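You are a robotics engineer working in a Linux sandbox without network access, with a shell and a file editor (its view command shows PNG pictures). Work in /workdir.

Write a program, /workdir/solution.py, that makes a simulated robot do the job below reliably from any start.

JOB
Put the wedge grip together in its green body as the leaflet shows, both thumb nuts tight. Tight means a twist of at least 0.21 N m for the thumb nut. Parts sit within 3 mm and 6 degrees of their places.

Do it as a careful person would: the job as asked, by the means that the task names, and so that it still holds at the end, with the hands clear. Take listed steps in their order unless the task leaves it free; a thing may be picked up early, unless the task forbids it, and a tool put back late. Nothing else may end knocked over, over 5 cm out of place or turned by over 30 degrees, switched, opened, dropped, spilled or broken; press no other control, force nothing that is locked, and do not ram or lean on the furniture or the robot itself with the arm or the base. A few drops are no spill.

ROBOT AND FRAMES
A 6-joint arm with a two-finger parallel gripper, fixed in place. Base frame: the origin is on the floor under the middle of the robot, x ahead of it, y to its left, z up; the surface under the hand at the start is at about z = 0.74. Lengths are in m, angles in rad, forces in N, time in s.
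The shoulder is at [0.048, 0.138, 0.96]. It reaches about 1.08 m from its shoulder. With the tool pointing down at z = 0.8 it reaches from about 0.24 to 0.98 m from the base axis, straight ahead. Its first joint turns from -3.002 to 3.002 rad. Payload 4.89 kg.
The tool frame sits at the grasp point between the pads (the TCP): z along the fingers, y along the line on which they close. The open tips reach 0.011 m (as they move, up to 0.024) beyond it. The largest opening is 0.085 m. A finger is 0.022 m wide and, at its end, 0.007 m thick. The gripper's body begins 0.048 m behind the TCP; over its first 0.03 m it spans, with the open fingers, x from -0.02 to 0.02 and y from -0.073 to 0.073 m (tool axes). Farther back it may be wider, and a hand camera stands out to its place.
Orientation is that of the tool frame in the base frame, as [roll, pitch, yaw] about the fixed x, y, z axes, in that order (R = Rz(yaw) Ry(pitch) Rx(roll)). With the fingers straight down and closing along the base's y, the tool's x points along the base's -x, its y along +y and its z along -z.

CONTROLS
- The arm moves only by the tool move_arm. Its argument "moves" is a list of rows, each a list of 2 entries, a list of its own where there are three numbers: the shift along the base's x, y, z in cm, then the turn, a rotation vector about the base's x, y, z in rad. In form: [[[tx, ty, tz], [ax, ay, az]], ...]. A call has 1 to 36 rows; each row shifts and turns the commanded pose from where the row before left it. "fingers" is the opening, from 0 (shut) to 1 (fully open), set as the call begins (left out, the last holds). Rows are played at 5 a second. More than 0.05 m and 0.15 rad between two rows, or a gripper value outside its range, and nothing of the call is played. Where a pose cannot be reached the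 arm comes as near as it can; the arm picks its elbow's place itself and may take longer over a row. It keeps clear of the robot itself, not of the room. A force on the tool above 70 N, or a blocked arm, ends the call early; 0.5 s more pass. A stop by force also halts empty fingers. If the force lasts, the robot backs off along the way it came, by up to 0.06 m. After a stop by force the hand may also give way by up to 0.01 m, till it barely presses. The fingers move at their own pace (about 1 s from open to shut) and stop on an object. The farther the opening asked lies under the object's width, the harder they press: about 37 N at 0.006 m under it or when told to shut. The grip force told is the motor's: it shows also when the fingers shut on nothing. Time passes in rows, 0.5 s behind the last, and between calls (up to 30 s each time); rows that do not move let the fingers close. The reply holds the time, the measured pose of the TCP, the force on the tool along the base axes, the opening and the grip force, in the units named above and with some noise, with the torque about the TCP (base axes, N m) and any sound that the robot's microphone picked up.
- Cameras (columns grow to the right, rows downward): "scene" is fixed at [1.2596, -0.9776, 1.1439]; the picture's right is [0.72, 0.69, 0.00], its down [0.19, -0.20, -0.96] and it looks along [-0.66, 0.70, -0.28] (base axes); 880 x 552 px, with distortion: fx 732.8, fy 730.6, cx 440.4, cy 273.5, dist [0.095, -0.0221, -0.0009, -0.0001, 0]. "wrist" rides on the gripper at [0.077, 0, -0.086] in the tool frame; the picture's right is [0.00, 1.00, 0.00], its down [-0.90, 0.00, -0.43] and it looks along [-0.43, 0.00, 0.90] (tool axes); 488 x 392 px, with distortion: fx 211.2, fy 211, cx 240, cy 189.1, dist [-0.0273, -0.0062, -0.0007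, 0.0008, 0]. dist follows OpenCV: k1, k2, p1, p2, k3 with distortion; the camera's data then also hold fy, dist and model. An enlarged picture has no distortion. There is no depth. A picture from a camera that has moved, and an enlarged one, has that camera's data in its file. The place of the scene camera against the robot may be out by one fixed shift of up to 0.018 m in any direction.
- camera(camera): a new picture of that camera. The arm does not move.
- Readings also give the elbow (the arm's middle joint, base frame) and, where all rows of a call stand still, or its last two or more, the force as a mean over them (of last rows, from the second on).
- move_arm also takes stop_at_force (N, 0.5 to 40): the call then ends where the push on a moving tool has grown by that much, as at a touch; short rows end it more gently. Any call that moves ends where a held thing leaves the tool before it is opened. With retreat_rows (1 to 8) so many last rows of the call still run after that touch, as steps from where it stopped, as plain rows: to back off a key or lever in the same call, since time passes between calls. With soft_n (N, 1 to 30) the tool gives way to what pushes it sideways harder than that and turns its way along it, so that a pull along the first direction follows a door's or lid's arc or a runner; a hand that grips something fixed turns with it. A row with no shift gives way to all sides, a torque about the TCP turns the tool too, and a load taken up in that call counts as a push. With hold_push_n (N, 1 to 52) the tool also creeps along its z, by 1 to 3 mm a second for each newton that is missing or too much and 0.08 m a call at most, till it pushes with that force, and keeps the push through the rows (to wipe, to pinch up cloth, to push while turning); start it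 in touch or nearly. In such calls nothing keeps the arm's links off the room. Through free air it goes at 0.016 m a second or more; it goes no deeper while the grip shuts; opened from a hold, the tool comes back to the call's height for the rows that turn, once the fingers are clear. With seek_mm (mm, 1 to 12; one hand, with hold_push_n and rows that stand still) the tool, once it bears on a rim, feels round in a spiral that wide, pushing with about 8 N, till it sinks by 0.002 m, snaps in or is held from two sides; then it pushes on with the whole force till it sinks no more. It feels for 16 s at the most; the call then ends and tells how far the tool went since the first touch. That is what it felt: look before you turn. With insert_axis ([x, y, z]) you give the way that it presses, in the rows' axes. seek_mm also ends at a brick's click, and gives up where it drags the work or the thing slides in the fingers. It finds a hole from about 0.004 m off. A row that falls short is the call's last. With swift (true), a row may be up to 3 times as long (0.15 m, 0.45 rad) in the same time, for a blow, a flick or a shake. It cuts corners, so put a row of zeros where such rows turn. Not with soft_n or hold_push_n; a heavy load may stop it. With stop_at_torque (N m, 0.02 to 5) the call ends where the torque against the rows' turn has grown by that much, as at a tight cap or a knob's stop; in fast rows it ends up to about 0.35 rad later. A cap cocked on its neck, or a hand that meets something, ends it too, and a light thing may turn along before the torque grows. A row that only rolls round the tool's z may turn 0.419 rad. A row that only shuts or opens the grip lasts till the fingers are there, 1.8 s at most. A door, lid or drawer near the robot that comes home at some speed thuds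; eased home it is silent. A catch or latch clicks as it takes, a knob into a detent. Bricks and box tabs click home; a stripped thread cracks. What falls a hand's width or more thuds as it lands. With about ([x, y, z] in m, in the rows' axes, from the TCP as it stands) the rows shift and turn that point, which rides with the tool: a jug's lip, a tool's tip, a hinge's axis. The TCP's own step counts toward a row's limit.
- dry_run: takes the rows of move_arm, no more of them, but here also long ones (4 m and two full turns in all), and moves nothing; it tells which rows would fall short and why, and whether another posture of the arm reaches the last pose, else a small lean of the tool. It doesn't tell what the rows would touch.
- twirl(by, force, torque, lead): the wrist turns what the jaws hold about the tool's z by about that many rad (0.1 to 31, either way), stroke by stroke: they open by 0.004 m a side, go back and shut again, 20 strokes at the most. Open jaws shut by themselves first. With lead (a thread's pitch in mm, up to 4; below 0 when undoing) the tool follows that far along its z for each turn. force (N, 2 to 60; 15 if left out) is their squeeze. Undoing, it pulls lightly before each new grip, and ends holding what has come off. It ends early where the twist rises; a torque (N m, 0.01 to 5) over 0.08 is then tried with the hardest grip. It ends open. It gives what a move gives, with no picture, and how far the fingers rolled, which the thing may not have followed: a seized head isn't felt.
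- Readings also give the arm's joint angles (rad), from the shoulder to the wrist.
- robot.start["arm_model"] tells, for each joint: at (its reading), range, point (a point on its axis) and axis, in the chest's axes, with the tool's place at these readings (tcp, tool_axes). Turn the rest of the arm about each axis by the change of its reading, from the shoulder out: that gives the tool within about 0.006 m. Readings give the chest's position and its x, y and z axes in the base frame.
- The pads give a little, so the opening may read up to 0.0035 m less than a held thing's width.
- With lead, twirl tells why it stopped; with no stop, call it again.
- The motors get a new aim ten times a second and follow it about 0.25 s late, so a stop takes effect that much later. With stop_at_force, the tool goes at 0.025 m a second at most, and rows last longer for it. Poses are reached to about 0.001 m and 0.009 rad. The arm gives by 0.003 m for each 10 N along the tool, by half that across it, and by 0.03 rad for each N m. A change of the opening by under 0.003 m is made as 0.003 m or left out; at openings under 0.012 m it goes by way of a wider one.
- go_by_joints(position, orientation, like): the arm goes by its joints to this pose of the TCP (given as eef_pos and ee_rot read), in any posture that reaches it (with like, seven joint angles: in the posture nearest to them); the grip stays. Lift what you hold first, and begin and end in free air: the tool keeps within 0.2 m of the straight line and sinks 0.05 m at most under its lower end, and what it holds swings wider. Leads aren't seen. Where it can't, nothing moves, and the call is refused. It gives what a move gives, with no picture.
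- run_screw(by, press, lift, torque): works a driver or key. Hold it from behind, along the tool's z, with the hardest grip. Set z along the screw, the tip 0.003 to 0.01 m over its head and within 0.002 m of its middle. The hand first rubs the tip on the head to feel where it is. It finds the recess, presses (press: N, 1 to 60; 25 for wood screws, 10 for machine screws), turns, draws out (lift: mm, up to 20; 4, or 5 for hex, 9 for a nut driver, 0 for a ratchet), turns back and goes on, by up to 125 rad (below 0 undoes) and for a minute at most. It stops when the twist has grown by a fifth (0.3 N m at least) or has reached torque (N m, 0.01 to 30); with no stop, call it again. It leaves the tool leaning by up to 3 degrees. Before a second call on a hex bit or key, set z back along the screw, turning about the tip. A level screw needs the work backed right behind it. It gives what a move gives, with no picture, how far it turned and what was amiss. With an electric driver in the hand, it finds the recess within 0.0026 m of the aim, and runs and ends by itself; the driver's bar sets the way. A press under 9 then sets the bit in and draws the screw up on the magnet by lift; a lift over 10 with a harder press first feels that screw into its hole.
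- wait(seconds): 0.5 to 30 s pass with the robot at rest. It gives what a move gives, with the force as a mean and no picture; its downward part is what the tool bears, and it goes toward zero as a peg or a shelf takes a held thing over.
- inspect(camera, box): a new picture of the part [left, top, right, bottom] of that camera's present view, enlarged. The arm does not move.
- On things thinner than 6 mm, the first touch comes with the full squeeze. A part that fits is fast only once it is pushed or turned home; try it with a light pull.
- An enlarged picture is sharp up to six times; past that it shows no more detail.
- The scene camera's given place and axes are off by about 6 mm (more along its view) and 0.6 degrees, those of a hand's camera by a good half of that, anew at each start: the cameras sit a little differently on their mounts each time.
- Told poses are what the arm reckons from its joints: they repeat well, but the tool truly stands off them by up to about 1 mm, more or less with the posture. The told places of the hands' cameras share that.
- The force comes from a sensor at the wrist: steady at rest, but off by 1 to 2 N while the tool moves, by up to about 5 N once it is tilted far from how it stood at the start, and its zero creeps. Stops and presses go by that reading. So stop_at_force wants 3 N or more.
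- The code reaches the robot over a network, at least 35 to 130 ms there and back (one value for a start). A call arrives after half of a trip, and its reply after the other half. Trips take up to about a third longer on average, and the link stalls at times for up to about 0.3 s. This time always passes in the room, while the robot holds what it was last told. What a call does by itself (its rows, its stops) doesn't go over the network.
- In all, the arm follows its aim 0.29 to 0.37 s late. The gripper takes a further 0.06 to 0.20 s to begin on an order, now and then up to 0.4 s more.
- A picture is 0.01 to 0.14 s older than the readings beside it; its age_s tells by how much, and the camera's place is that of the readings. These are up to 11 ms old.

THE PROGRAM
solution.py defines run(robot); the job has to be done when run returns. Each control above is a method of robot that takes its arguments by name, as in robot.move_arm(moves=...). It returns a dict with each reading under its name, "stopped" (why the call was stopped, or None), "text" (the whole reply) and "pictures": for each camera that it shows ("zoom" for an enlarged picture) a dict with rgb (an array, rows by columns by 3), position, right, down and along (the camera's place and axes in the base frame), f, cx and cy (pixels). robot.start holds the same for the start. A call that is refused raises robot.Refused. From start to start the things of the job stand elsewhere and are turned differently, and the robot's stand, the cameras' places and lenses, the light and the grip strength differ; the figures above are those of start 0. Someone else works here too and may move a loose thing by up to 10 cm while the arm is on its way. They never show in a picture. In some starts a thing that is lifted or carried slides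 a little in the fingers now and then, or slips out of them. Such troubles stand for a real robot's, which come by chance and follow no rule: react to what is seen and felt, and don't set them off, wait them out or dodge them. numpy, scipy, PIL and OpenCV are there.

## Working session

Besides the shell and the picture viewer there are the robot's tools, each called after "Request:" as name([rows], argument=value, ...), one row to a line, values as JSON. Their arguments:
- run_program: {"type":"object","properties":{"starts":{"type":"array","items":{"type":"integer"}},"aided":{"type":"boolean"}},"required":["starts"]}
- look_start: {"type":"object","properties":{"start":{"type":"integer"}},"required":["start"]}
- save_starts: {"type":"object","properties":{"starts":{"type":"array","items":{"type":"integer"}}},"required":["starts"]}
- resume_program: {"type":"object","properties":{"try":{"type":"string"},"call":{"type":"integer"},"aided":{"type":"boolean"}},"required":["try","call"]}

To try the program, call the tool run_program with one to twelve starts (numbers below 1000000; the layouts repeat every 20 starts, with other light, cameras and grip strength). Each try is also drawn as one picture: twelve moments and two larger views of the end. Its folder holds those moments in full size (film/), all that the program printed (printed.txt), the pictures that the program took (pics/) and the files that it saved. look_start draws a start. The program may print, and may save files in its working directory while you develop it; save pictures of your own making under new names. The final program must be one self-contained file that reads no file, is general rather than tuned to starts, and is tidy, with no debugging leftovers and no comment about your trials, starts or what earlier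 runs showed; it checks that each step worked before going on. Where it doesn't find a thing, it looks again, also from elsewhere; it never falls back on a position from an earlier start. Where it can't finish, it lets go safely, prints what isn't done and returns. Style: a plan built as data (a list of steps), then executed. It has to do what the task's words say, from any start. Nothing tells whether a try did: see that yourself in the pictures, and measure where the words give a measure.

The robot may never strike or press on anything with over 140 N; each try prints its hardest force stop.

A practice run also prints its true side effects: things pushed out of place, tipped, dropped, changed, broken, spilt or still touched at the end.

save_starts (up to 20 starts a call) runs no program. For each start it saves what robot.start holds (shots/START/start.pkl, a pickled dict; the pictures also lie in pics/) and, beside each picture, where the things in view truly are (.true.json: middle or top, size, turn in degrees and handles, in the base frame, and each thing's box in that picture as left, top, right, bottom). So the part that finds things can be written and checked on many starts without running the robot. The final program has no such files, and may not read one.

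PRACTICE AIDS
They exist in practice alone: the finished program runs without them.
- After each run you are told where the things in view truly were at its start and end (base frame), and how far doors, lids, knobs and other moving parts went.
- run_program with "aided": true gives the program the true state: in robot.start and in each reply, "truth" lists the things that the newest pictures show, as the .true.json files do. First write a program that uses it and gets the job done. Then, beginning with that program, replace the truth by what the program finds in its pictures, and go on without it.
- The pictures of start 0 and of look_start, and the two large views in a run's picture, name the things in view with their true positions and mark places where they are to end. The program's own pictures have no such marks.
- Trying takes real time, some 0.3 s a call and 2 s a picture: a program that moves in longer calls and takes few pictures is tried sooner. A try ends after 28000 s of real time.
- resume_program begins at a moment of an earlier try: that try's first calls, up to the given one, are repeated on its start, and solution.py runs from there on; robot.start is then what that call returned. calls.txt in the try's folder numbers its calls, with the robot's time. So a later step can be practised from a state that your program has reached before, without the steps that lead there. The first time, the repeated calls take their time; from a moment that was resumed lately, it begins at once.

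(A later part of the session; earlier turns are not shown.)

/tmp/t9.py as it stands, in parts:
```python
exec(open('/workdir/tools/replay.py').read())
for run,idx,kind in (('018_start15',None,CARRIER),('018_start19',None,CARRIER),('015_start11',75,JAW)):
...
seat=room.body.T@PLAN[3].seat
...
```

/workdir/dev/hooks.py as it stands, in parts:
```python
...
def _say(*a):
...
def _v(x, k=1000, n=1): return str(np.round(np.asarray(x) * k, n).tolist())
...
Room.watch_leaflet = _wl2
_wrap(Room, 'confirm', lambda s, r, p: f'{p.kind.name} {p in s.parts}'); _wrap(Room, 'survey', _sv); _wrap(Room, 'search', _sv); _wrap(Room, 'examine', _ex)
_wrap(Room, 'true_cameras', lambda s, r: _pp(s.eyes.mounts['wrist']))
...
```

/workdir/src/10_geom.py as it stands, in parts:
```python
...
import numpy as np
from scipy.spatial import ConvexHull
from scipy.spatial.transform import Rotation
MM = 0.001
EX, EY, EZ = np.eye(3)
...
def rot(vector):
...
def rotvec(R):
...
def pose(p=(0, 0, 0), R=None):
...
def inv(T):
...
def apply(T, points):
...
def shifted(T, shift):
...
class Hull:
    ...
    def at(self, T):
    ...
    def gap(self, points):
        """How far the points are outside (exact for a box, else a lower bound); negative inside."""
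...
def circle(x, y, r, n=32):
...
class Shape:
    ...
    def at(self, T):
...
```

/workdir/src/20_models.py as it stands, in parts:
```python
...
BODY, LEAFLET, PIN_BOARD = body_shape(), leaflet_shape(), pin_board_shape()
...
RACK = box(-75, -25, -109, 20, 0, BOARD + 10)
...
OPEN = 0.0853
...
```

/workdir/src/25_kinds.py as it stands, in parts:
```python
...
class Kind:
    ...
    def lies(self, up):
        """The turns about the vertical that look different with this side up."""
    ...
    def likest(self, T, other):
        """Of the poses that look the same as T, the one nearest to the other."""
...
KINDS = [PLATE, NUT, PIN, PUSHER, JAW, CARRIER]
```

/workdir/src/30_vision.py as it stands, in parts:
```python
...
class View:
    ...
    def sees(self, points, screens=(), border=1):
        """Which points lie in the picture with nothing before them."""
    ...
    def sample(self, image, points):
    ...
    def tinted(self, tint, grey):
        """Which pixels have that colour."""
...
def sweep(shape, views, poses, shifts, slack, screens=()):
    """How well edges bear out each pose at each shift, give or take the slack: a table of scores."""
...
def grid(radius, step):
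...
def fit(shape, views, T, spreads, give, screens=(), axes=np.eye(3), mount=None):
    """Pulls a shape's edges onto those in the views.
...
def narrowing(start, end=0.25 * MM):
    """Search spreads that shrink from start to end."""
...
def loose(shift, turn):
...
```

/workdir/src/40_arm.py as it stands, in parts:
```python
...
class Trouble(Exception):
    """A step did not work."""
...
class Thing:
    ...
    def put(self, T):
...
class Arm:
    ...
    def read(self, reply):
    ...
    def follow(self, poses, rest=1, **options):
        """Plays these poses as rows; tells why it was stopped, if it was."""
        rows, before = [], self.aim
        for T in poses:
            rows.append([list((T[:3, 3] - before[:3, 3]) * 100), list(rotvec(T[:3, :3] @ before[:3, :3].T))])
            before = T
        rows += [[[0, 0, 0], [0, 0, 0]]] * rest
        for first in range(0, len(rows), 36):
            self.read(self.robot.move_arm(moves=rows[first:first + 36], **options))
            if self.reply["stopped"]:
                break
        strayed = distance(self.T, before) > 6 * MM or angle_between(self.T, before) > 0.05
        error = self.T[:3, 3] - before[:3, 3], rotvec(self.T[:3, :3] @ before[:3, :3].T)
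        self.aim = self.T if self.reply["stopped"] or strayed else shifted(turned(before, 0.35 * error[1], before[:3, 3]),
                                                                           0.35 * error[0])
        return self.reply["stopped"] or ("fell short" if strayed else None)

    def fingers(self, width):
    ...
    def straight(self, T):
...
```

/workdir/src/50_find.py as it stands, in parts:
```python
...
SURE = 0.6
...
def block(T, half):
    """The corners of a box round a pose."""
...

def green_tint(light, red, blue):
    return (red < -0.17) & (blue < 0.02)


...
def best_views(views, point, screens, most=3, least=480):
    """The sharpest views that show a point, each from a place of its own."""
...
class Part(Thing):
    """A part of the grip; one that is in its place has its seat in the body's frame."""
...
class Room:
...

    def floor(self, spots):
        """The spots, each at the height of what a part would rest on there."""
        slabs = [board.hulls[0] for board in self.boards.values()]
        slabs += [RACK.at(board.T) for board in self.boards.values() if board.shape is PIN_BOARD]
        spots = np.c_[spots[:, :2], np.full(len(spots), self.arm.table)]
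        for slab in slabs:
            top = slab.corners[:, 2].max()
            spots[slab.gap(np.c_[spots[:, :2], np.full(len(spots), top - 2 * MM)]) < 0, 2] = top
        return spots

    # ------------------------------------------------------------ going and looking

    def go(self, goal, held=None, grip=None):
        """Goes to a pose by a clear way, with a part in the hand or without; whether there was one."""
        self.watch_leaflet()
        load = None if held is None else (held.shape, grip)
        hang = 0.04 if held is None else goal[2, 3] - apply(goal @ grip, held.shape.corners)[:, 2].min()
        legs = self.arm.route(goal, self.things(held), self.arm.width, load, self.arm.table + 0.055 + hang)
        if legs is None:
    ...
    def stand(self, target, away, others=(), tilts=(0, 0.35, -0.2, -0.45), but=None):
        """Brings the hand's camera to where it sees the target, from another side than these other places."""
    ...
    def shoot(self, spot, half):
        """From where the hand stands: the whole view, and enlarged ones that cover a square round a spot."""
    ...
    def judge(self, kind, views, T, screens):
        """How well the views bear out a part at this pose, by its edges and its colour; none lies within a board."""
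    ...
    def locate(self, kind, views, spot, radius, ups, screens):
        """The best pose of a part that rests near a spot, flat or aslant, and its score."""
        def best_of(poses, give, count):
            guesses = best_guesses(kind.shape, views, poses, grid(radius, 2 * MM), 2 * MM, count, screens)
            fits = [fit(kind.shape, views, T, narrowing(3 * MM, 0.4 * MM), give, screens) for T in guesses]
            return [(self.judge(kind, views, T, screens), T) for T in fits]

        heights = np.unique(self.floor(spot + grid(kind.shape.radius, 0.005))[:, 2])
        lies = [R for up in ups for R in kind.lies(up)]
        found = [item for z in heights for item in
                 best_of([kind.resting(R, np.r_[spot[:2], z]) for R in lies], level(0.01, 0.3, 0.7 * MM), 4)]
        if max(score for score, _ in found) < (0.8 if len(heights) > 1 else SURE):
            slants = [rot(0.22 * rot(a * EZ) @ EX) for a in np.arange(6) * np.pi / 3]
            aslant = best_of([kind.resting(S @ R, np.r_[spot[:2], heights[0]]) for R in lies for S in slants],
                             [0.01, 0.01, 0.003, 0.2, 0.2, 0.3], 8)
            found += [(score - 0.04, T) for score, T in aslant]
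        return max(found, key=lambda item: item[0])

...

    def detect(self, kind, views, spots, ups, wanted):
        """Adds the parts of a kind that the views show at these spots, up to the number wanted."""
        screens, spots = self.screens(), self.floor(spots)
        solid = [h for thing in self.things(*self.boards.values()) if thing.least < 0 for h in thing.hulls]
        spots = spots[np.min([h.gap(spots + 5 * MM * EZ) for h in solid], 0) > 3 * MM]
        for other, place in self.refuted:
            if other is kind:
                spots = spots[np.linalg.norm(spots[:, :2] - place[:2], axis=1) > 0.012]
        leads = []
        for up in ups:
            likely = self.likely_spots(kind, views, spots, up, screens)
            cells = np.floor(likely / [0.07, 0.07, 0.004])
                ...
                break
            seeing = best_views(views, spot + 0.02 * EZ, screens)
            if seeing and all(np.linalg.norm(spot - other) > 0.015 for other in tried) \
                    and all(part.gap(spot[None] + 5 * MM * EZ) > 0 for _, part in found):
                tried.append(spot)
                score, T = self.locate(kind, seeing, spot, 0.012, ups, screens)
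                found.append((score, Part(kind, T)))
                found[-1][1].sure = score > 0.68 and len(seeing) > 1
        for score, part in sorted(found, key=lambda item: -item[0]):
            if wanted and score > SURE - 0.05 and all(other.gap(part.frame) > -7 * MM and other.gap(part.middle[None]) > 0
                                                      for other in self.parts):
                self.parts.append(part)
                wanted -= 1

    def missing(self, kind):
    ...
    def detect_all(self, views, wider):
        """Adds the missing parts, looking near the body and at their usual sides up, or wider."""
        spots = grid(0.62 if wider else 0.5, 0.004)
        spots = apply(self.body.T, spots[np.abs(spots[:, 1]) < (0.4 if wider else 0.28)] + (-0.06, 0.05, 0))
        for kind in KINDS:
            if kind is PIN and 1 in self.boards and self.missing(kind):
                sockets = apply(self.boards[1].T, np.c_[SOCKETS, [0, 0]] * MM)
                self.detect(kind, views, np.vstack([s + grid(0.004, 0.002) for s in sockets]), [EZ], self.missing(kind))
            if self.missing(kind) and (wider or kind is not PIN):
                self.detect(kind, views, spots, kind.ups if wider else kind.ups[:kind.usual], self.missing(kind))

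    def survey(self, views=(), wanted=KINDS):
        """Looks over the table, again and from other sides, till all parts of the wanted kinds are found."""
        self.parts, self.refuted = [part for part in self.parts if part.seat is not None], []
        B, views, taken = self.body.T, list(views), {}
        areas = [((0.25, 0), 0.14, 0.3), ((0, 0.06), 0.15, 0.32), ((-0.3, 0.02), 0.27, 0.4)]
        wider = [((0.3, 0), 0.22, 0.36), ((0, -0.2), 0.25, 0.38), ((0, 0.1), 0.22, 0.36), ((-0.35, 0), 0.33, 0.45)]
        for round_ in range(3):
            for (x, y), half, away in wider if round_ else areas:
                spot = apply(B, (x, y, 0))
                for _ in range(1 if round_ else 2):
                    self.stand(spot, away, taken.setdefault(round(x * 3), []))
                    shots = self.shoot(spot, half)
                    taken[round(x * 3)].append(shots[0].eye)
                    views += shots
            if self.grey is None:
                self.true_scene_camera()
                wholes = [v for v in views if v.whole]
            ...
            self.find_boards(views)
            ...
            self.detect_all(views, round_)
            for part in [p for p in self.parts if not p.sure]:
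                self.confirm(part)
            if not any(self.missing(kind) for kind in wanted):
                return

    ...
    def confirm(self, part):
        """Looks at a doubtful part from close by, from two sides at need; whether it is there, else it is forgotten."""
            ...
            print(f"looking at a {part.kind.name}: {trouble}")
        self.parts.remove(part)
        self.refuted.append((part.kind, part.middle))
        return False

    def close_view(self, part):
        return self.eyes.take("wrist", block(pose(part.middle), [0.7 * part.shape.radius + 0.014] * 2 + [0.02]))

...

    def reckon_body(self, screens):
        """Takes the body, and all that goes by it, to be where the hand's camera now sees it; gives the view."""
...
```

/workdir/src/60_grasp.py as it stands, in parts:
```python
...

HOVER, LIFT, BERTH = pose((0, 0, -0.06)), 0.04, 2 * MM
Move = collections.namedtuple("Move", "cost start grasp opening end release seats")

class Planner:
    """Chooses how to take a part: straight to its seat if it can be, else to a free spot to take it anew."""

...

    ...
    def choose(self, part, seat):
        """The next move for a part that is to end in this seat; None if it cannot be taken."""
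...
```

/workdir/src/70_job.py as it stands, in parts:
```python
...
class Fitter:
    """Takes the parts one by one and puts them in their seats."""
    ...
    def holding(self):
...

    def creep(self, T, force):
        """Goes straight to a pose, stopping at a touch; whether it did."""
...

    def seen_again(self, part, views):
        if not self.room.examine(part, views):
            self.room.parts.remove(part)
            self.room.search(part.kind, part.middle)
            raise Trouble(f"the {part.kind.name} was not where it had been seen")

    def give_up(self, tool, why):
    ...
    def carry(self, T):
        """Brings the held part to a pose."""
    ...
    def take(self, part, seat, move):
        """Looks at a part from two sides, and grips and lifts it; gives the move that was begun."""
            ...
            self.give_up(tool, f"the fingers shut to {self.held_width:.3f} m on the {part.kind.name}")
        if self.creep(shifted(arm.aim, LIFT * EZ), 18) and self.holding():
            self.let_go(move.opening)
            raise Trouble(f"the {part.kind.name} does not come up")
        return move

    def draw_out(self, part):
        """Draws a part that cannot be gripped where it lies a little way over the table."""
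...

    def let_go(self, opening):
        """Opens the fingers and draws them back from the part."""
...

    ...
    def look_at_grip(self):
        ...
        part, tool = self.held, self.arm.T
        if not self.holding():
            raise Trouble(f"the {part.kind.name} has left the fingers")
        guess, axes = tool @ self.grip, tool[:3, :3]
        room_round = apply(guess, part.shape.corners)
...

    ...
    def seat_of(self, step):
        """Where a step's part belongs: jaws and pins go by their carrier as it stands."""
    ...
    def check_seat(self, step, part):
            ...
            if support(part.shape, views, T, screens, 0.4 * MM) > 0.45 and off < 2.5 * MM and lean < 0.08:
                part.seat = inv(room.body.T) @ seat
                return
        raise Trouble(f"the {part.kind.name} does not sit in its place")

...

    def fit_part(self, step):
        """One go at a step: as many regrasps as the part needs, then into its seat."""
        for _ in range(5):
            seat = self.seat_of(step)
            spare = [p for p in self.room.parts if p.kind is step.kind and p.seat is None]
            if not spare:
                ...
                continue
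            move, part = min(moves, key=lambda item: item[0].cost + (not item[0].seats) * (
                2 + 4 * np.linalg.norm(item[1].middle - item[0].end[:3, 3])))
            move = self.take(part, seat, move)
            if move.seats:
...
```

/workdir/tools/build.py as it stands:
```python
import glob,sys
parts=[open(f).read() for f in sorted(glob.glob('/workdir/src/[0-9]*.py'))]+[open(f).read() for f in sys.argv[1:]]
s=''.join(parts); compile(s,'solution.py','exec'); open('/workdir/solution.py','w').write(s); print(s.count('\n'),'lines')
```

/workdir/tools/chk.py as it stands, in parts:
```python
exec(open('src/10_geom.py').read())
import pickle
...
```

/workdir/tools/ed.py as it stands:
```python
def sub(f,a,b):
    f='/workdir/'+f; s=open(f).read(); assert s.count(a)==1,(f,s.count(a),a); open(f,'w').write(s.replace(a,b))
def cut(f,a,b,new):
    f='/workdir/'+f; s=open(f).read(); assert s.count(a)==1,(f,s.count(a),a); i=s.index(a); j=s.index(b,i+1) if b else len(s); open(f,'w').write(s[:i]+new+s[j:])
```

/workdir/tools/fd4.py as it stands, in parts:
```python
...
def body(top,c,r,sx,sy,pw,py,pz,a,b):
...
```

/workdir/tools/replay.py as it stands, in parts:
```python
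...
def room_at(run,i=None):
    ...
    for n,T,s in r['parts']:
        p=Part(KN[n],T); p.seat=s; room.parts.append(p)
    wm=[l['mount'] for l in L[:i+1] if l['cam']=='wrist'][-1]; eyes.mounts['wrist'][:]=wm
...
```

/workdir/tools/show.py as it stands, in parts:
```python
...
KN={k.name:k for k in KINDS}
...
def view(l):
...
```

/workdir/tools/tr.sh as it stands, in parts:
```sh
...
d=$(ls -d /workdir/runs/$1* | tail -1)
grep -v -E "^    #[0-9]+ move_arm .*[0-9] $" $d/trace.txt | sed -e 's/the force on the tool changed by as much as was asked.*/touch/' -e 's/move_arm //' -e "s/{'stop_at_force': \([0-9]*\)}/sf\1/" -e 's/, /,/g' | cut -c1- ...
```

```bash
cd /workdir; export OMP_NUM_THREADS=1; cat > /tmp/e.py <<'E'
exec(open('/workdir/tools/ed.py').read())
sub('tools/replay.py','p=Part(KN[n],T); p.seat=s','p=Part(KN[n],T,.002*(s is None)); p.seat=s')
cut('src/50_find.py','''    def floor(self, spots):''','''    # ------------------------------------------------------------ going''','''    def floor(self, spots, more=()):
        """The spots, each at the height of what a part would rest on there: the table, a board or these solids."""
        slabs = [board.hulls[0] for board in self.boards.values()]
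        slabs += [RACK.at(board.T) for board in self.boards.values() if board.shape is PIN_BOARD]
        spots = np.c_[spots[:, :2], np.full(len(spots), self.arm.table)]
        for top, slab in sorted(((slab.corners[:, 2].max(), slab) for slab in [*slabs, *more]), key=lambda item: item[0]):
            spots[slab.gap(np.c_[spots[:, :2], np.full(len(spots), top - 2 * MM)]) < 0, 2] = top
        return spots

''')
sub('src/50_find.py','''def green_tint(''','''def slants(*angles):
    """Turns that tip a thing by each of these angles, to all sides."""
    return [rot(angle * rot(way * EZ) @ EX) for angle in angles
            for way in np.linspace(0, 2 * np.pi, 1 + int(25 * np.sin(angle)), endpoint=False)]


def green_tint(''')
sub('src/50_find.py','''            slants = [rot(0.22 * rot(a * EZ) @ EX) for a in np.arange(6) * np.pi / 3]
''','')
sub('src/50_find.py','for R in lies for S in slants],','for R in lies for S in slants(0.22)],')
sub('src/50_find.py','''        for score, part in sorted(found, key=lambda item: -item[0]):
            if wanted and score > SURE - 0.05 and all(other.gap(part.frame) > -7 * MM and other.gap(part.middle[None]) > 0
                                                      for other in self.parts):
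                self.parts.append(part)
                wanted -= 1
''','''        self.admit(found)

    def admit(self, found):
        """Adds the best of these scored parts, as far as they are missing and stand apart from the others."""
        for score, part in sorted(found, key=lambda item: -item[0]):
            apart = all(other.gap(part.frame) > -7 * MM and other.gap(part.middle[None]) > 0 for other in self.parts)
            if self.missing(part.kind) and score > SURE - 0.05 and apart:
                self.parts.append(part)
''')
sub('src/50_find.py','''    def detect(self, kind, views, spots, ups, wanted):
        """Adds the parts of a kind that the views show at these spots, up to the number wanted."""
        screens, spots = self.screens(), self.floor(spots)
''','''    def detect(self, kind, views, spots, ups):
        """Adds the missing parts of a kind that the views show at these spots."""
        screens, spots, wanted = self.screens(), self.floor(spots), self.missing(kind)
''')
sub('src/50_find.py','for s in sockets]), [EZ], self.missing(kind))','for s in sockets]), [EZ])')
sub('src/50_find.py','kind.ups[:kind.usual], self.missing(kind))','kind.ups[:kind.usual])')
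sub('src/50_find.py','''            for part in [p for p in self.parts if not p.sure]:
                self.confirm(part)
            if not any''','''            self.confirm_all()
            if not any''')
cut('src/50_find.py','''    def close_view(''','''    def reckon_body''','''    def confirm_all(self):
        for part in [p for p in self.parts if not p.sure]:
            self.confirm(part)

    def close_view(self, part):
        return self.eyes.take("wrist", block(pose(part.middle), [0.7 * part.shape.radius + 0.014] * 2 + [0.02]))

    def search(self, kind, spot):
        """Looks round a spot, then on the body, then everywhere, for a part that is no longer where it was."""
        spot, views = np.r_[spot[:2], self.arm.table], []
        self.body.berth = 0.04
        try:
            for _ in range(2):
                self.stand(spot, 0.3, [v.eye for v in views[:1]])
                views += self.shoot(spot, 0.15)
            for part in [p for p in self.parts if p.seat is None]:
                screens = self.screens(part)
                seeing = best_views(views, part.middle, screens)
                T = fit(part.shape, seeing, part.T, narrowing(2 * MM, 0.4 * MM), loose(0.003, 0.05), screens)
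                if seeing and self.judge(part.kind, seeing, T, screens) < 0.45:
                    self.parts.remove(part)
            for other in sorted(KINDS, key=lambda k: k is not kind):
                if self.missing(other):
                    self.detect(other, views, spot + grid(0.2, 0.003), other.ups)
            self.confirm_all()
            if self.missing(kind):
                self.search_body(kind)
            if self.missing(kind):
                self.survey(wanted=[kind])
        finally:
            self.body.berth = 0.0

    def search_body(self, kind):
        """Looks from four sides for a part that has fallen on the body or against it."""
        top, views, found = self.body.T @ pose((0, 0, 0.04)), [], []
        for _ in range(4):
            self.stand(top[:3, 3], 0.25, [v.eye for v in views], but=self.body)
            views.append(self.eyes.take("wrist", block(top, [0.13, 0.085, 0.03])))
        screens = self.screens()
        for spot in self.tinted_spots(kind, views, screens):
            for guess in self.tumbled(kind, views, spot, screens):
                T = fit(kind.shape, views, guess, narrowing(3 * MM, 0.4 * MM), loose(0.01, 0.3), screens)
                found.append((self.judge(kind, views, T, screens), Part(kind, T)))
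            if any(score > 0.72 for score, _ in found):
                break
        self.admit(found)
        self.confirm_all()

    def tinted_spots(self, kind, views, screens):
        """The places over the body and round it where all views that see them show most of a kind's colour."""
        cells = np.stack(np.meshgrid(*(np.arange(a, b, 4) for a, b in ((-136, 137), (-92, 93), (2, 90))), indexing="ij"), -1)
        points = apply(self.body.T, cells.reshape(-1, 3) * MM)
        seen = np.array([view.sees(points, screens) for view in views])
        shown = np.array([view.sample(view.tinted(kind.tint, self.grey), points) for view in views])
        votes = (seen.sum(0) > 1) * np.clip(np.sum(seen * (1.5 * shown - 1), 0), 0, None)
        votes *= np.hypot(*(np.maximum(np.abs(cells.reshape(-1, 3)[:, :2]) - (100, 55), 0)).T) < 0.6 * kind.shape.radius / MM
        votes = gaussian_filter(votes.reshape(cells.shape[:3]), kind.shape.radius / 0.016).ravel()
        for _ in range(4):
            spot = points[votes.argmax()]
            if votes.max() > 0.02:
                yield spot
            votes[np.linalg.norm((points - spot)[:, :2], axis=1) < 0.8 * kind.shape.radius] = 0

    def tumbled(self, kind, views, spot, screens):
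        """The best borne out poses in which a part could rest near a spot on the body, at any slant."""
        line = np.arange(-50, 51) * 2 * MM
        solids = self.body.hulls + [hull for part in self.parts for hull in part.hulls]
        ground = self.floor(spot + [(x, y, 0) for x in line for y in line], solids)[:, 2].reshape(len(line), -1)
        ground = minimum_filter(ground, 3)
        places, ways = grid(0.4 * kind.shape.radius + 0.006, 0.003), circle(0, 0, 1, 8).T
        views, leads = best_views(views, spot, screens, least=0) or views, []
        for R in [S @ R for up in kind.ups for R in kind.lies(up) for S in slants(0, 0.22, 0.45, 0.7, 0.95)]:
            rim = (kind.shape.frame - kind.shape.middle) @ R.T
            x, y = np.moveaxis(np.round((places[:, None, :2] + rim[:, :2] - line[0]) / (2 * MM)).astype(int), -1, 0)
            needs = ground[x, y] - rim[:, 2]
            middles = np.c_[spot[:2] + places[:, :2], needs.max(1)]
            borne = (needs > middles[:, 2:] - 4 * MM).astype(float) @ (rim[:, :2] @ ways > -5 * MM)
            middles = middles[borne.all(1) & (np.abs(middles[:, 2] - spot[2]) < 0.02)]
            if len(middles):
                T = pose(middles.mean(0) - R @ kind.shape.middle, R)
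                shifts = middles - middles.mean(0)
                scores = sweep(kind.shape, views, [T], shifts, 2.5 * MM, screens)[0]
                leads.append((scores.max(), shifted(T, shifts[scores.argmax()])))
        return [T for _, T in sorted(leads, key=lambda lead: -lead[0])[:12]]

''')
sub('src/10_geom.py','from scipy.spatial import ConvexHull','from scipy.ndimage import gaussian_filter, minimum_filter\nfrom scipy.spatial import ConvexHull')
sub('src/70_job.py','''            self.room.parts.remove(part)
            self.room.search(part.kind, part.middle)
''','''            self.room.forget(part)
            self.room.search(part.kind, part.middle)
''')
sub('src/50_find.py','''        self.parts.remove(part)
        self.refuted.append((part.kind, part.middle))
        return False
''','''        self.forget(part)
        return False

    def forget(self, part):
        self.parts.remove(part)
        self.refuted.append((part.kind, part.middle))
''')
cut('src/70_job.py','''            seat = self.seat_of(step)
            spare''','''            move, part = min(''','''            seat, spare = self.seat_of(step), self.spare_parts(step)
            moves = [(self.planner.choose(part, seat), part) for part in spare]
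            moves = [(move, part) for move, part in moves if move is not None]
            if not moves:
                part = spare[np.random.randint(len(spare))]
                if self.room.confirm(part) and self.planner.choose(part, seat) is None:
                    self.draw_out(part)
                continue
''')
sub('src/70_job.py','''    def fit_part(self, step):''','''    def spare_parts(self, step):
        """The parts to choose from for a step: one that lies on the body, else those that are the right way up, else any."""
        room = self.room
        spare = [p for p in room.parts if p.kind is step.kind and p.seat is None]
        if not spare:
            room.search(step.kind, room.body.middle)
            raise Trouble(f"no {step.kind.name} was in sight")
        in_the_way = [p for p in spare if room.body.gap(p.frame) < 0.015]
        right_way = [p for p in spare if max(p.T[2, :3] @ S @ step.seat[2, :3] for S in p.kind.same) > -0.7]
        return in_the_way or right_way or spare

    def fit_part(self, step):''')
sub('src/70_job.py','''                part.seat = inv(room.body.T) @ seat
''','''                part.put(pose((*T[:2, 3], seat[2, 3]), rot(rotvec(T[:3, :3] @ seat[:3, :3].T) * EZ) @ seat[:3, :3]))
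                part.seat = inv(room.body.T) @ seat
''')
E
python /tmp/e.py; python /tmp/t9.py | tail -4
cat > dev/faults.py <<'E'


# ======================= fault injection: lets go of each step's part once, on the way to its seat
_rng = np.random.default_rng(SEED)
_done = set()
_ins = Fitter.insert
def _ins2(self, step, move):
    if step.name not in _done and WHERE(step):
        _done.add(step.name)
        where = WHERE(step)
        B = self.room.body.T
        off = {'body': (_rng.uniform(-0.09, 0.09), _rng.uniform(-0.05, 0.05), _rng.uniform(0.095, 0.115)),
               'table': (_rng.uniform(-0.1, 0.1), _rng.uniform(-0.17, -0.12), _rng.uniform(0.07, 0.11))}[where]
        end = step.kind.likest(self.seat_of(step), move.end)
        T = pose(apply(B, off), rot(_rng.normal(0, 0.15, 3) * [1, 1, 4]) @ end[:3, :3])
        if not self.room.go(T @ inv(self.grip), self.held, self.grip):
            self.carry(pose(T[:3, 3], end[:3, :3]))
        self.arm.fingers(self.arm.width + 0.02); self.arm.fingers(0)
        _say('FAULT', step.name, where, _v(off))
        raise Trouble('test drop')
    return _ins(self, step, move)
Fitter.insert = _ins2
E
printf 'SEED=1\nWHERE=lambda step: "table" if step.name.startswith("right") and step.kind in (PIN,PLATE) else "body"\n' > /tmp/cfg.py
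sed -i "s/^_wrap(Room, 'confirm'/_wrap(Room, 'search_body', _sv); _wrap(Fitter, 'draw_out'); _wrap(Room, 'confirm'/" dev/hooks.py
python tools/build.py dev/hooks.py
```

```text
drag 0.11165428161621094 (array([0.9871, 0.3111, 0.7816]), array([ 0.6426,  0.046 , -0.7648]), array([-0.0402,  0.0297,  0.    ]), array([ 0.2083,  1.2362,  0.8607,  2.7923,  1.6587, -2.5951]), np.float64(0.008726876603603467), np.float64(0.014361209779852113))
3.4s cost 0.73 0.71 w 0.039 [0.7141 0.2611 0.7669] [ 0.     -0.0001 -1.    ] [-1.  0.  0.] [-0.  0. -1.] False
1.0s cost 2.10 0.55 w 0.040 [0.6625 0.5729 0.7669] [ 0.7049 -0.0558 -0.7071] [0. 0. 1.] [-0.459   0.5379 -0.7071] False
0.2s cost 0.63 0.00 w 0.040 [0.6727 0.5699 0.7945] [ 0.  0. -1.] [-0.0009 -0.0022  1.    ] [ 0.0022  0.0009 -1.    ] True
2033 lines
```

Request:
run_program(starts=[11], aided=true)

```text
start 11: the program ran to its end; ended at 776 s after 377 calls; force stops 0; side effects: none; picture: runs/022_start11/film.png
truly, at the start (base frame, m): pusher block middle [0.792, 0.15, 0.765], turned 147.0 degrees; jaw carrier middle [0.889, 0.192, 0.765], turned -33.0 degrees; toothed jaw middle [1.009, 0.316, 0.748], turned 60.0 degrees; jaw carrier middle [0.74, 0.061, 0.757], turned 63.0 degrees; toothed jaw middle [0.725, 0.26, 0.748], turned -5.0 degrees; guide pin middle [0.428, 0.492, 0.773], turned 135.0 degrees; keeper plate middle [0.542, 0.62, 0.76], turned -45.0 degrees; guide pin middle [0.385, 0.534, 0.773], turned 135.0 degrees; keeper plate middle [0.49, 0.568, 0.76], turned 135.0 degrees; thumb nut middle [0.471, 0.663, 0.758], turned 65.0 degrees; thumb nut middle [0.392, 0.626, 0.758], turned 135.0 degrees; wedge grip leaflet middle [0.432, 0.265, 0.873], turned 131.0 degrees; blue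 t-shirt middle [0.251, 0.723, 0.79], its own corners (two of the hem, then the upper outer ends) [[0.289, 0.626, 0.746], [0.28, 0.659, 0.745], [0.347, 0.683, 0.774], [0.337, 0.675, 0.748]], the middle of its top edge [0.226, 0.777, 0.825], 12% lying open; pin board middle [0.449, 0.598, 0.754], turned 135.0 degrees; laundry tub middle [0.252, 0.73, 0.78], turned 135.0 degrees
truly, at the end (base frame, m): pusher block middle [0.614, 0.403, 0.773], turned 135.0 degrees; jaw carrier middle [0.668, 0.406, 0.773], turned -45.0 degrees; toothed jaw middle [1.02, 0.323, 0.748], turned 3.0 degrees; jaw carrier middle [0.619, 0.456, 0.773], turned 135.0 degrees; toothed jaw middle [0.634, 0.442, 0.779], turned 135.0 degrees; guide pin middle [0.428, 0.492, 0.773], turned 135.0 degrees; keeper plate middle [0.542, 0.62, 0.76], turned -45.0 degrees; guide pin middle [0.385, 0.534, 0.773], turned 135.0 degrees; keeper plate middle [0.49, 0.568, 0.76], turned 135.0 degrees; thumb nut middle [0.471, 0.663, 0.758], turned 65.0 degrees; thumb nut middle [0.392, 0.626, 0.758], turned 135.0 degrees; jaw board middle [0.847, 0.234, 0.744], turned 147.0 degrees; yellow duster middle [1.048, 0.08, 0.756], its own corners [[1.031, 0.1, 0.74], [0.959, 0.08, 0.757], [1.05, -0.005, 0.711], [1.117, 0.121, 0.741]], 24% lying open; grip body middle [0.636, 0.424, 0.774], turned 135.0 degrees
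pusher block: the pusher block has left the fingers
right toothed jaw: the toothed jaw has left the fingers
left toothed jaw: no toothed jaw was in sight
left toothed jaw: no toothed jaw was in sight
left toothed jaw: the fingers shut to 0.000 m on the toothed jaw
left toothed jaw: there is no room to take the toothed jaw
left toothed jaw: there is no room to take the toothed jaw
left toothed jaw: there is no room to take the toothed jaw
left toothed jaw: there is no room to take the toothed jaw
left toothed jaw: there is no room to take the toothed jaw
left toothed jaw: there is no room to take the toothed jaw
left toothed jaw: there is no room to take the toothed jaw
left toothed jaw: there is no room to take the toothed jaw
left toothed jaw: there is no room to take the toothed jaw
left toothed jaw: there is no room to take the toothed jaw
left toothed jaw: there is no room to take the toothed jaw
left toothed jaw: there is no room to take the toothed jaw
left toothed jaw: there is no room to take the toothed jaw
not done: left toothed jaw, right guide pin, left guide pin, right keeper plate, left keeper plate, right thumb nut, left thumb nut
```

```bash
cd /workdir; export OMP_NUM_THREADS=1; awk '/STEP right toothed/{f=1} f' runs/022_start11/trace.txt | grep -v "^      " | sed -e 's/move_arm //' -e 's/, /,/g' -e 's/the force on the tool changed by as much as was asked.*/touch/' | grep -v -E "^    #[0-9]+ [0-9]+  t .*[0-9] $" | cut -c1-170 | awk '/no room/{n++} n<2' | tail -90
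```

```text
    #184 3 {'fingers': 0.528} t 348.7 [620.1,576.9,809.5] F [0.8,-0.1,-1.2] w 0.0449 0.1 
    #186 17 {'stop_at_force': 6} t 353.9 [661.9,574.6,765.9] F [0.3,-0.5,-0.7] w 0.0449 0.0 
    #187 5 {'fingers': 0.0} t 356.0 [661.8,574.6,765.9] F [0.4,-0.5,-1.0] w 0.0401 20.3 
    #188 12 {'stop_at_force': 18} t 357.7 [662.2,574.5,786.3] F [0.2,-0.2,-1.1] w 0.0139 1.0 stopped in row 6: the held thing left the tool; the commanded pose is now the
  take [0.5s #188] cost 1.96 seats False w 40 open 45 rel 54 pick [662.5,574.2,766.8][-180.0,-45.0,-4.7] end [682.9,558.2,769.0][180.0,45.0,-49.5]
  look_at_grip TROUBLE the toothed jaw has left the fingers
  set_down TROUBLE the toothed jaw has left the fingers
PRINT right toothed jaw: the toothed jaw has left the fingers
    #191 12 {'stop_at_force': 10} t 368.9 [682.3,558.8,834.4] F [-2.3,-0.2,1.0] w 0.0 17.0 
    #192 8 {'fingers': 1.0} t 372.5 [682.3,558.8,834.4] F [-2.1,-0.3,0.9] w 0.0853 0.1 
  search [2.0s #198] pics 95 body [635.5,423.7,741.0][-0.2,-0.0,135.0] leaf [431.1,264.6,740.6][-0.0,-0.0,130.8] boards [-1,1] clutter ['tub','washing','cloth'] scene Tru
  recover [2.0s #198] 
  choose [1.2s #198] None
  choose [0.9s #198] cost 2.05 seats False w 40 open 54 rel 54 pick [666.3,573.9,771.2][-180.0,-45.0,-3.7] end [686.1,554.5,766.9][180.0,45.0,-49.5]
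  examine [0.1s #200] True toothed jaw [671.3,573.4,747.0][139.3,90.0,135.8] views [95] [0.89] err[-0.7,-0.6,0.4] yaw -21.0 tilt 90
    #201 4 {'fingers': 0.633} t 386.7 [669.2,580.4,865.2] F [-1.0,-0.9,0.7] w 0.0541 0.0 
  examine [0.1s #203] True toothed jaw [671.3,573.8,747.0][-3.7,90.0,-7.2] views [95,96] [0.73,0.85] err[-0.7,-0.2,0.4] yaw -21.0 tilt 90
    #205 17 {'stop_at_force': 6} t 396.5 [665.8,573.1,771.0] F [0.0,-0.1,-0.5] w 0.0541 0.1 
    #206 6 {'fingers': 0.0} t 398.8 [666.0,573.1,771.1] F [0.4,-0.7,-0.1] w 0.0401 20.6 
    #207 12 {'stop_at_force': 18} t 401.9 [666.5,572.9,809.7] F [0.4,-0.4,-2.6] w 0.0401 20.6 
  take [0.5s #207] cost 2.05 seats False w 40 open 54 rel 54 pick [665.3,574.2,771.7][180.0,-45.0,-3.5] end [686.1,554.5,766.9][180.0,45.0,-49.5]
  look_at_grip [0.3s #210] grip [-12.9,0.1,23.0][0.5,-59.2,-179.8] views [97,98] [0.88,0.0] err[-0.7,0.4,-1.1] yaw 130.0 tilt 1
    #212 12 {'stop_at_force': 4} t 412.1 [686.1,555.8,764.8] F [-1.5,-0.4,1.0] w 0.0401 20.4 stopped in row 8: touch
    #213 3 {'fingers': 0.633} t 413.8 [686.1,555.8,764.8] F [-1.7,-0.2,0.9] w 0.0537 0.1 
    #214 8 {'stop_at_force': 12} t 416.1 [697.4,541.7,782.7] F [-1.7,0.8,0.1] w 0.0537 0.0 
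  set_down [0.6s #215] 
  choose [1.2s #215] None
  choose [0.2s #215] cost 0.58 seats True w 40 open 54 rel 48 pick [667.3,578.3,792.0][-179.5,14.2,130.2] end [635.6,439.2,814.8][179.8,-0.0,134.7]
  examine [0.3s #217] True toothed jaw [670.4,574.3,760.1][-0.0,-0.0,130.2] views [99] [0.88] err[0.3,-0.8,1.1] yaw 130.0 tilt 0
  examine [0.1s #219] True toothed jaw [670.0,574.8,760.1][0.0,0.0,130.3] views [99,100] [0.62,0.88] err[-0.1,-0.3,1.1] yaw 130.0 tilt 0
    #221 17 {'stop_at_force': 6} t 433.5 [673.1,571.6,793.4] F [-1.0,-1.0,0.3] w 0.0537 0.0 
    #222 6 {'fingers': 0.0} t 436.1 [673.2,571.6,793.5] F [-1.0,-0.8,0.1] w 0.0401 20.7 
    #223 12 {'stop_at_force': 18} t 439.2 [672.9,571.4,833.2] F [-0.4,-0.2,-1.4] w 0.0401 20.9 
  take [0.8s #223] cost 0.58 seats True w 40 open 54 rel 48 pick [673.0,571.3,794.4][-180.0,0.0,130.3] end [635.6,439.2,814.8][179.8,-0.0,134.7]
  reckon_body [0.1s #225] [635.5,424.2,740.6][-0.2,0.0,134.9] 0.82
  look_at_grip [0.4s #227] grip [4.8,0.1,33.3][-179.9,-0.1,-0.1] views [102,103] [0.92,0.84] err[-0.0,0.2,0.5] yaw 135.0 tilt 0
  reckon_body [0.1s #229] [635.2,424.2,740.6][-0.2,0.1,134.9] 0.82
  look_at_grip [0.4s #231] grip [4.5,0.0,33.3][-179.8,-0.1,0.0] views [105,106] [0.81,0.81] err[-1.1,0.3,0.5] yaw 135.0 tilt 0
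    #233 10 {'stop_at_force': 8} t 448.9 [635.4,439.7,813.5] F [-1.2,-0.8,3.7] w 0.0401 19.9 
  insert [1.3s #233] height -0.0
    #234 3 {'fingers': 0.563} t 450.8 [635.4,439.7,813.5] F [0.0,0.1,0.7] w 0.0476 0.0 
    #235 8 {'stop_at_force': 12} t 453.2 [635.4,439.7,836.1] F [-0.6,-0.6,0.0] w 0.0476 0.1 
  SEAT right toothed jaw off [-0.7,-0.9,-0.0] deg 0.1 views [107,108] err[-0.5,-0.0,1.1] yaw 135.0 tilt 0
STEP left toothed jaw # 238
  choose [1.2s #238] None
  examine [0.0s #240] True toothed jaw [1008.6,316.1,747.0][8.4,90.0,64.7] views [109] [0.92] err[-0.4,0.1,0.4] yaw 60.0 tilt 90
  confirm [0.1s #240] toothed jaw True
  choose [1.2s #240] None
    #241 5 {'fingers': 0.0} t 463.9 [971.3,278.5,840.6] F [-1.2,-0.9,-0.3] w 0.0 15.1 
    #244 8 {'stop_at_force': 6} t 476.6 [987.3,311.8,781.0] F [-0.1,-0.3,-0.5] w 0.0 15.1 stopped in row 8: touch
    #245 14 {'stop_at_force': 15} t 480.1 [947.3,342.2,778.7] F [0.3,-0.7,-1.2] w 0.0 15.0 
    #247 8 {'fingers': 1.0} t 485.2 [947.2,342.1,818.1] F [0.8,-0.4,-1.5] w 0.0853 0.1 
  examine [1.0s #249] False toothed jaw [968.7,346.9,747.0][8.4,90.0,64.7] views [110] [-0.2] err[-39.3,29.9,0.4] yaw 146.0 tilt 90
  examine [1.0s #251] False toothed jaw [968.7,346.9,747.0][8.4,90.0,64.7] views [111] [-0.19] err[-39.3,29.9,0.4] yaw 146.0 tilt 90
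  confirm [2.1s #251] toothed jaw False
  draw_out [2.4s #251] 
  search_body [31.1s #265] pics 120 body [635.2,424.2,740.6][-0.2,0.1,134.9] leaf [431.1,264.6,740.6][-0.0,-0.0,130.8] boards [-1,1] clutter ['tub','washing','cloth'] sce
  survey [12.8s #289] pics 138 body [635.2,424.2,740.6][-0.2,0.1,134.9] leaf [431.1,264.6,740.6][-0.0,-0.0,130.8] boards [-1,1] clutter ['tub','washing','cloth'] scene Tr
  search [46.6s #289] pics 138 body [635.2,424.2,740.6][-0.2,0.1,134.9] leaf [431.1,264.6,740.6][-0.0,-0.0,130.8] boards [-1,1] clutter ['tub','washing','cloth'] scene Tr
PRINT left toothed jaw: no toothed jaw was in sight
  choose [1.1s #289] None
  examine [0.0s #291] True toothed jaw [1006.9,316.9,747.0][-44.4,90.0,11.3] views [138] [0.92] err[-1.1,-0.1,0.4] yaw 146.0 tilt 90
  confirm [0.1s #291] toothed jaw True
  choose [1.1s #291] None
    #292 8 {'fingers': 0.0} t 587.0 [977.8,316.1,850.7] F [-0.4,-0.4,-0.3] w 0.0 15.7 
    #294 8 {'stop_at_force': 6} t 595.2 [985.7,312.6,781.1] F [0.1,-0.2,0.1] w 0.0 14.9 stopped in row 8: touch
    #295 14 {'stop_at_force': 15} t 598.7 [946.0,342.9,776.7] F [0.4,-0.9,-0.8] w 0.0 14.7 
    #297 8 {'fingers': 1.0} t 603.8 [945.8,343.0,816.8] F [0.1,-0.1,-1.2] w 0.0853 0.1 
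  examine [0.9s #299] False toothed jaw [967.3,347.7,747.0][-44.4,90.0,11.3] views [139] [-0.19] err[-37.7,28.7,0.4] yaw 146.0 tilt 90
  examine [1.0s #301] False toothed jaw [967.3,347.7,747.0][-44.4,90.0,11.3] views [140] [-0.2] err[-37.7,28.7,0.4] yaw 146.0 tilt 90
  confirm [2.1s #301] toothed jaw False
  draw_out [2.3s #301] 
  search_body [31.2s #315] pics 149 body [635.2,424.2,740.6][-0.2,0.1,134.9] leaf [431.1,264.6,740.6][-0.0,-0.0,130.8] boards [-1,1] clutter ['tub','washing','cloth'] sce
  survey [12.6s #339] pics 167 body [635.2,424.2,740.6][-0.2,0.1,134.9] leaf [431.1,264.6,740.6][-0.0,-0.0,130.8] boards [-1,1] clutter ['tub','washing','cloth'] scene Tr
  search [46.5s #339] pics 167 body [635.2,424.2,740.6][-0.2,0.1,134.9] leaf [431.1,264.6,740.6][-0.0,-0.0,130.8] boards [-1,1] clutter ['tub','washing','cloth'] scene Tr
PRINT left toothed jaw: no toothed jaw was in sight
  choose [2.2s #339] cost 3.57 seats False w 41 open 55 rel 55 pick [986.6,297.0,769.9][180.0,41.0,-133.2] end [715.0,520.7,770.3][-180.0,41.0,-59.6]
  examine [0.0s #341] True toothed jaw [1003.9,319.5,747.0][-44.8,90.0,9.4] views [167] [0.92] err[-1.1,0.5,0.4] yaw 146.0 tilt 90
    #342 4 {'fingers': 0.642} t 704.3 [982.4,319.0,842.4] F [0.2,-0.9,-0.6] w 0.0544 0.1 
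  examine [0.1s #344] True toothed jaw [1003.7,318.8,747.0][89.3,90.0,143.6] views [167,168] [0.58,0.89] err[-1.3,-0.2,0.4] yaw 146.0 tilt 90
    #346 17 {'stop_at_force': 6} t 712.5 [985.5,297.0,770.8] F [-1.2,-0.9,-0.7] w 0.0544 0.2 
    #347 6 {'fingers': 0.0} t 715.0 [985.1,296.1,772.0] F [-1.8,-1.4,-0.4] w 0.0 17.0 stopped in row 4: the held thing left the tool; the commanded pose is now the measur
    #348 6 {'fingers': 0.642} t 717.7 [985.1,296.1,772.1] F [-1.6,-0.8,-1.2] w 0.0544 0.1 
    #349 8 {'stop_at_force': 12} t 720.0 [974.5,284.0,791.0] F [-1.2,-0.8,-0.3] w 0.0544 0.0 
  take TROUBLE the fingers shut to 0.000 m on the toothed jaw
PRINT left toothed jaw: the fingers shut to 0.000 m on the toothed jaw
  choose [2.3s #350] cost 3.34 seats False w 41 open 55 rel 55 pick [985.6,296.6,769.9][-180.0,-41.0,46.8] end [715.0,520.7,770.3][180.0,-41.0,120.4]
  examine [0.3s #352] True toothed jaw [1018.7,322.9,747.0][-81.7,90.0,-3.6] views [169] [0.9] err[-1.3,-0.1,0.4] yaw 3.0 tilt 90
  choose [0.9s #352] None
  take TROUBLE there is no room to take the toothed jaw
```

```bash
cd /workdir; export OMP_NUM_THREADS=1; cat > /tmp/e.py <<'E'
exec(open('/workdir/tools/ed.py').read())
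cut('src/70_job.py','''    def draw_out(''','''    def let_go(''','''    def draw_out(self, part, tool, shift):
        """Lays the shut finger tips on a part that cannot be gripped where it lies, and draws it over the table."""
        arm = self.arm
        arm.fingers(0)
        if not self.room.go(shifted(tool, 0.02 * EZ)):
            raise Trouble(f"there is no clear way to the {part.kind.name}")
        self.creep(shifted(tool, -5 * MM * EZ), 5)
        pressed = shifted(arm.T, -4 * MM * EZ)
        arm.straight(pressed)
        self.creep(shifted(pressed, shift), 15)
        arm.straight(shifted(arm.aim, LIFT * EZ))
        arm.fingers(OPEN)
        self.room.parts.remove(part)
        self.room.search(part.kind, part.middle + shift / 2)

''')
cut('src/70_job.py','''            moves = [(self.planner.choose''','''            move = self.take(''','''            move, part = min(((self.planner.choose(part, seat), part) for part in spare), key=lambda item: effort(*item))
            if move is None or move.grasp.cost > WEAK:
                drag = self.room.confirm(part) and self.planner.drag(part)
                if drag:
                    self.draw_out(part, *drag)
                if drag or not part.sure:
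                    continue
                move = self.planner.choose(part, seat)
                if move is None:
                    raise Trouble(f"there is no room to take the {step.kind.name}")
''')
sub('src/50_find.py','''        self.parts.remove(part)
        self.refuted.append((part.kind, part.middle))
''','''        self.parts.remove(part)
        self.refuted.append((part.kind, part.middle))
''')
sub('src/70_job.py','''                if drag or not part.sure:''','''                if drag or part not in self.room.parts:''')
sub('src/60_grasp.py','''class Planner:''','''def effort(move, part):
    """What it takes to bring a part to its seat, beginning with this move."""
    if move is None:
        return 100 + np.random.random()
    return move.cost + (0 if move.seats else 2 + 4 * np.linalg.norm(part.middle - move.end[:3, 3]))


class Planner:''')
sub('src/60_grasp.py','HOVER, LIFT, BERTH = pose((0, 0, -0.06)), 0.04, 2 * MM','HOVER, LIFT, BERTH, WEAK = pose((0, 0, -0.06)), 0.04, 2 * MM, 1.6')
sub('src/70_job.py','''        if self.creep(shifted(arm.aim, LIFT * EZ), 18) and self.holding():
            self.let_go(move.opening)
            raise Trouble(f"the {part.kind.name} does not come up")
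        return move
''','''        caught = self.creep(shifted(arm.aim, LIFT * EZ), 18)
        self.check_hold()
        if caught:
            self.let_go(move.opening)
            self.give_up(tool, f"the {part.kind.name} does not come up")
        return move
''')
sub('src/70_job.py','''    def creep(self''','''    def check_hold(self):
        if not self.holding():
            raise Trouble(f"the {self.held.kind.name} has left the fingers")

    def creep(self''')
sub('src/70_job.py','''        if not self.holding():
            raise Trouble(f"the {part.kind.name} has left the fingers")
        guess''','''        self.check_hold()
        guess''')
sub('src/70_job.py','''                if not self.holding():
                    raise Trouble(f"the {step.kind.name} has left the fingers")
''','''                self.check_hold()
''')
E
python /tmp/e.py; python tools/build.py dev/hooks.py
```

```text
2044 lines
```

Request:
run_program(starts=[11], aided=true)

```text
start 11: the program ran to its end; ended at 4854 s after 2453 calls; force stops 0; side effects: none; picture: runs/023_start11/film.png
truly, at the start (base frame, m): pusher block middle [0.792, 0.15, 0.765], turned 147.0 degrees; jaw carrier middle [0.889, 0.192, 0.765], turned -33.0 degrees; toothed jaw middle [1.009, 0.316, 0.748], turned 60.0 degrees; jaw carrier middle [0.74, 0.061, 0.757], turned 63.0 degrees; toothed jaw middle [0.725, 0.26, 0.748], turned -5.0 degrees; guide pin middle [0.428, 0.492, 0.773], turned 135.0 degrees; keeper plate middle [0.542, 0.62, 0.76], turned -45.0 degrees; guide pin middle [0.385, 0.534, 0.773], turned 135.0 degrees; keeper plate middle [0.49, 0.568, 0.76], turned 135.0 degrees; thumb nut middle [0.471, 0.663, 0.758], turned 65.0 degrees; thumb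 nut middle [0.392, 0.626, 0.758], turned 135.0 degrees; wedge grip leaflet middle [0.432, 0.265, 0.873], turned 131.0 degrees; blue t-shirt middle [0.251, 0.723, 0.79], its own corners (two of the hem, then the upper outer ends) [[0.289, 0.626, 0.746], [0.28, 0.659, 0.745], [0.347, 0.683, 0.774], [0.337, 0.675, 0.748]], the middle of its top edge [0.226, 0.777, 0.825], 12% lying open; pin board middle [0.449, 0.598, 0.754], turned 135.0 degrees; laundry tub middle [0.252, 0.73, 0.78], turned 135.0 degrees
truly, at the end (base frame, m): pusher block middle [0.614, 0.403, 0.773], turned 135.0 degrees; jaw carrier middle [0.668, 0.407, 0.773], turned -45.0 degrees; toothed jaw middle [0.994, 0.344, 0.748], turned 146.0 degrees; jaw carrier middle [0.619, 0.456, 0.773], turned 135.0 degrees; toothed jaw middle [0.633, 0.442, 0.779], turned 134.0 degrees; guide pin middle [0.428, 0.492, 0.773], turned 135.0 degrees; keeper plate middle [0.542, 0.62, 0.76], turned -45.0 degrees; guide pin middle [0.385, 0.534, 0.773], turned 135.0 degrees; keeper plate middle [0.49, 0.568, 0.76], turned 135.0 degrees; thumb nut middle [0.471, 0.663, 0.758], turned 65.0 degrees; thumb nut middle [0.392, 0.626, 0.758], turned 135.0 degrees; jaw board middle [0.847, 0.234, 0.744], turned 147.0 degrees; yellow duster middle [1.048, 0.08, 0.756], its own corners [[1.031, 0.1, 0.74], [0.959, 0.08, 0.757], [1.05, -0.005, 0.711], [1.117, 0.121, 0.741]], 24% lying open; grip body middle [0.636, 0.424, 0.774], turned 135.0 degrees
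right jaw carrier: the jaw carrier was not where it had been seen
right jaw carrier: the jaw carrier could not be brought into the right grip
right jaw carrier: the jaw carrier could not be brought into the right grip
right jaw carrier: the jaw carrier could not be brought into the right grip
right jaw carrier: the jaw carrier could not be brought into the right grip
right jaw carrier: the jaw carrier could not be brought into the right grip
right jaw carrier: the jaw carrier could not be brought into the right grip
right jaw carrier: the jaw carrier could not be brought into the right grip
right jaw carrier: the jaw carrier could not be brought into the right grip
right jaw carrier: the jaw carrier could not be brought into the right grip
right jaw carrier: the jaw carrier could not be brought into the right grip
right jaw carrier: the jaw carrier could not be brought into the right grip
right jaw carrier: the jaw carrier could not be brought into the right grip
right jaw carrier: the jaw carrier could not be brought into the right grip
right jaw carrier: the jaw carrier has left the fingers
left toothed jaw: the toothed jaw could not be brought into the right grip
left toothed jaw: the toothed jaw could not be brought into the right grip
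left toothed jaw: the toothed jaw could not be brought into the right grip
left toothed jaw: the toothed jaw could not be brought into the right grip
left toothed jaw: the toothed jaw could not be brought into the right grip
left toothed jaw: the toothed jaw could not be brought into the right grip
left toothed jaw: the toothed jaw could not be brought into the right grip
left toothed jaw: the toothed jaw could not be brought into the right grip
left toothed jaw: the toothed jaw could not be brought into the right grip
left toothed jaw: the toothed jaw could not be brought into the right grip
left toothed jaw: the toothed jaw could not be brought into the right grip
left toothed jaw: the toothed jaw could not be brought into the right grip
left toothed jaw: the toothed jaw could not be brought into the right grip
left toothed jaw: the toothed jaw could not be brought into the right grip
left toothed jaw: the toothed jaw could not be brought into the right grip
left toothed jaw: the toothed jaw could not be brought into the right grip
not done: left toothed jaw, right guide pin, left guide pin, right keeper plate, left keeper plate, right thumb nut, left thumb nut
```

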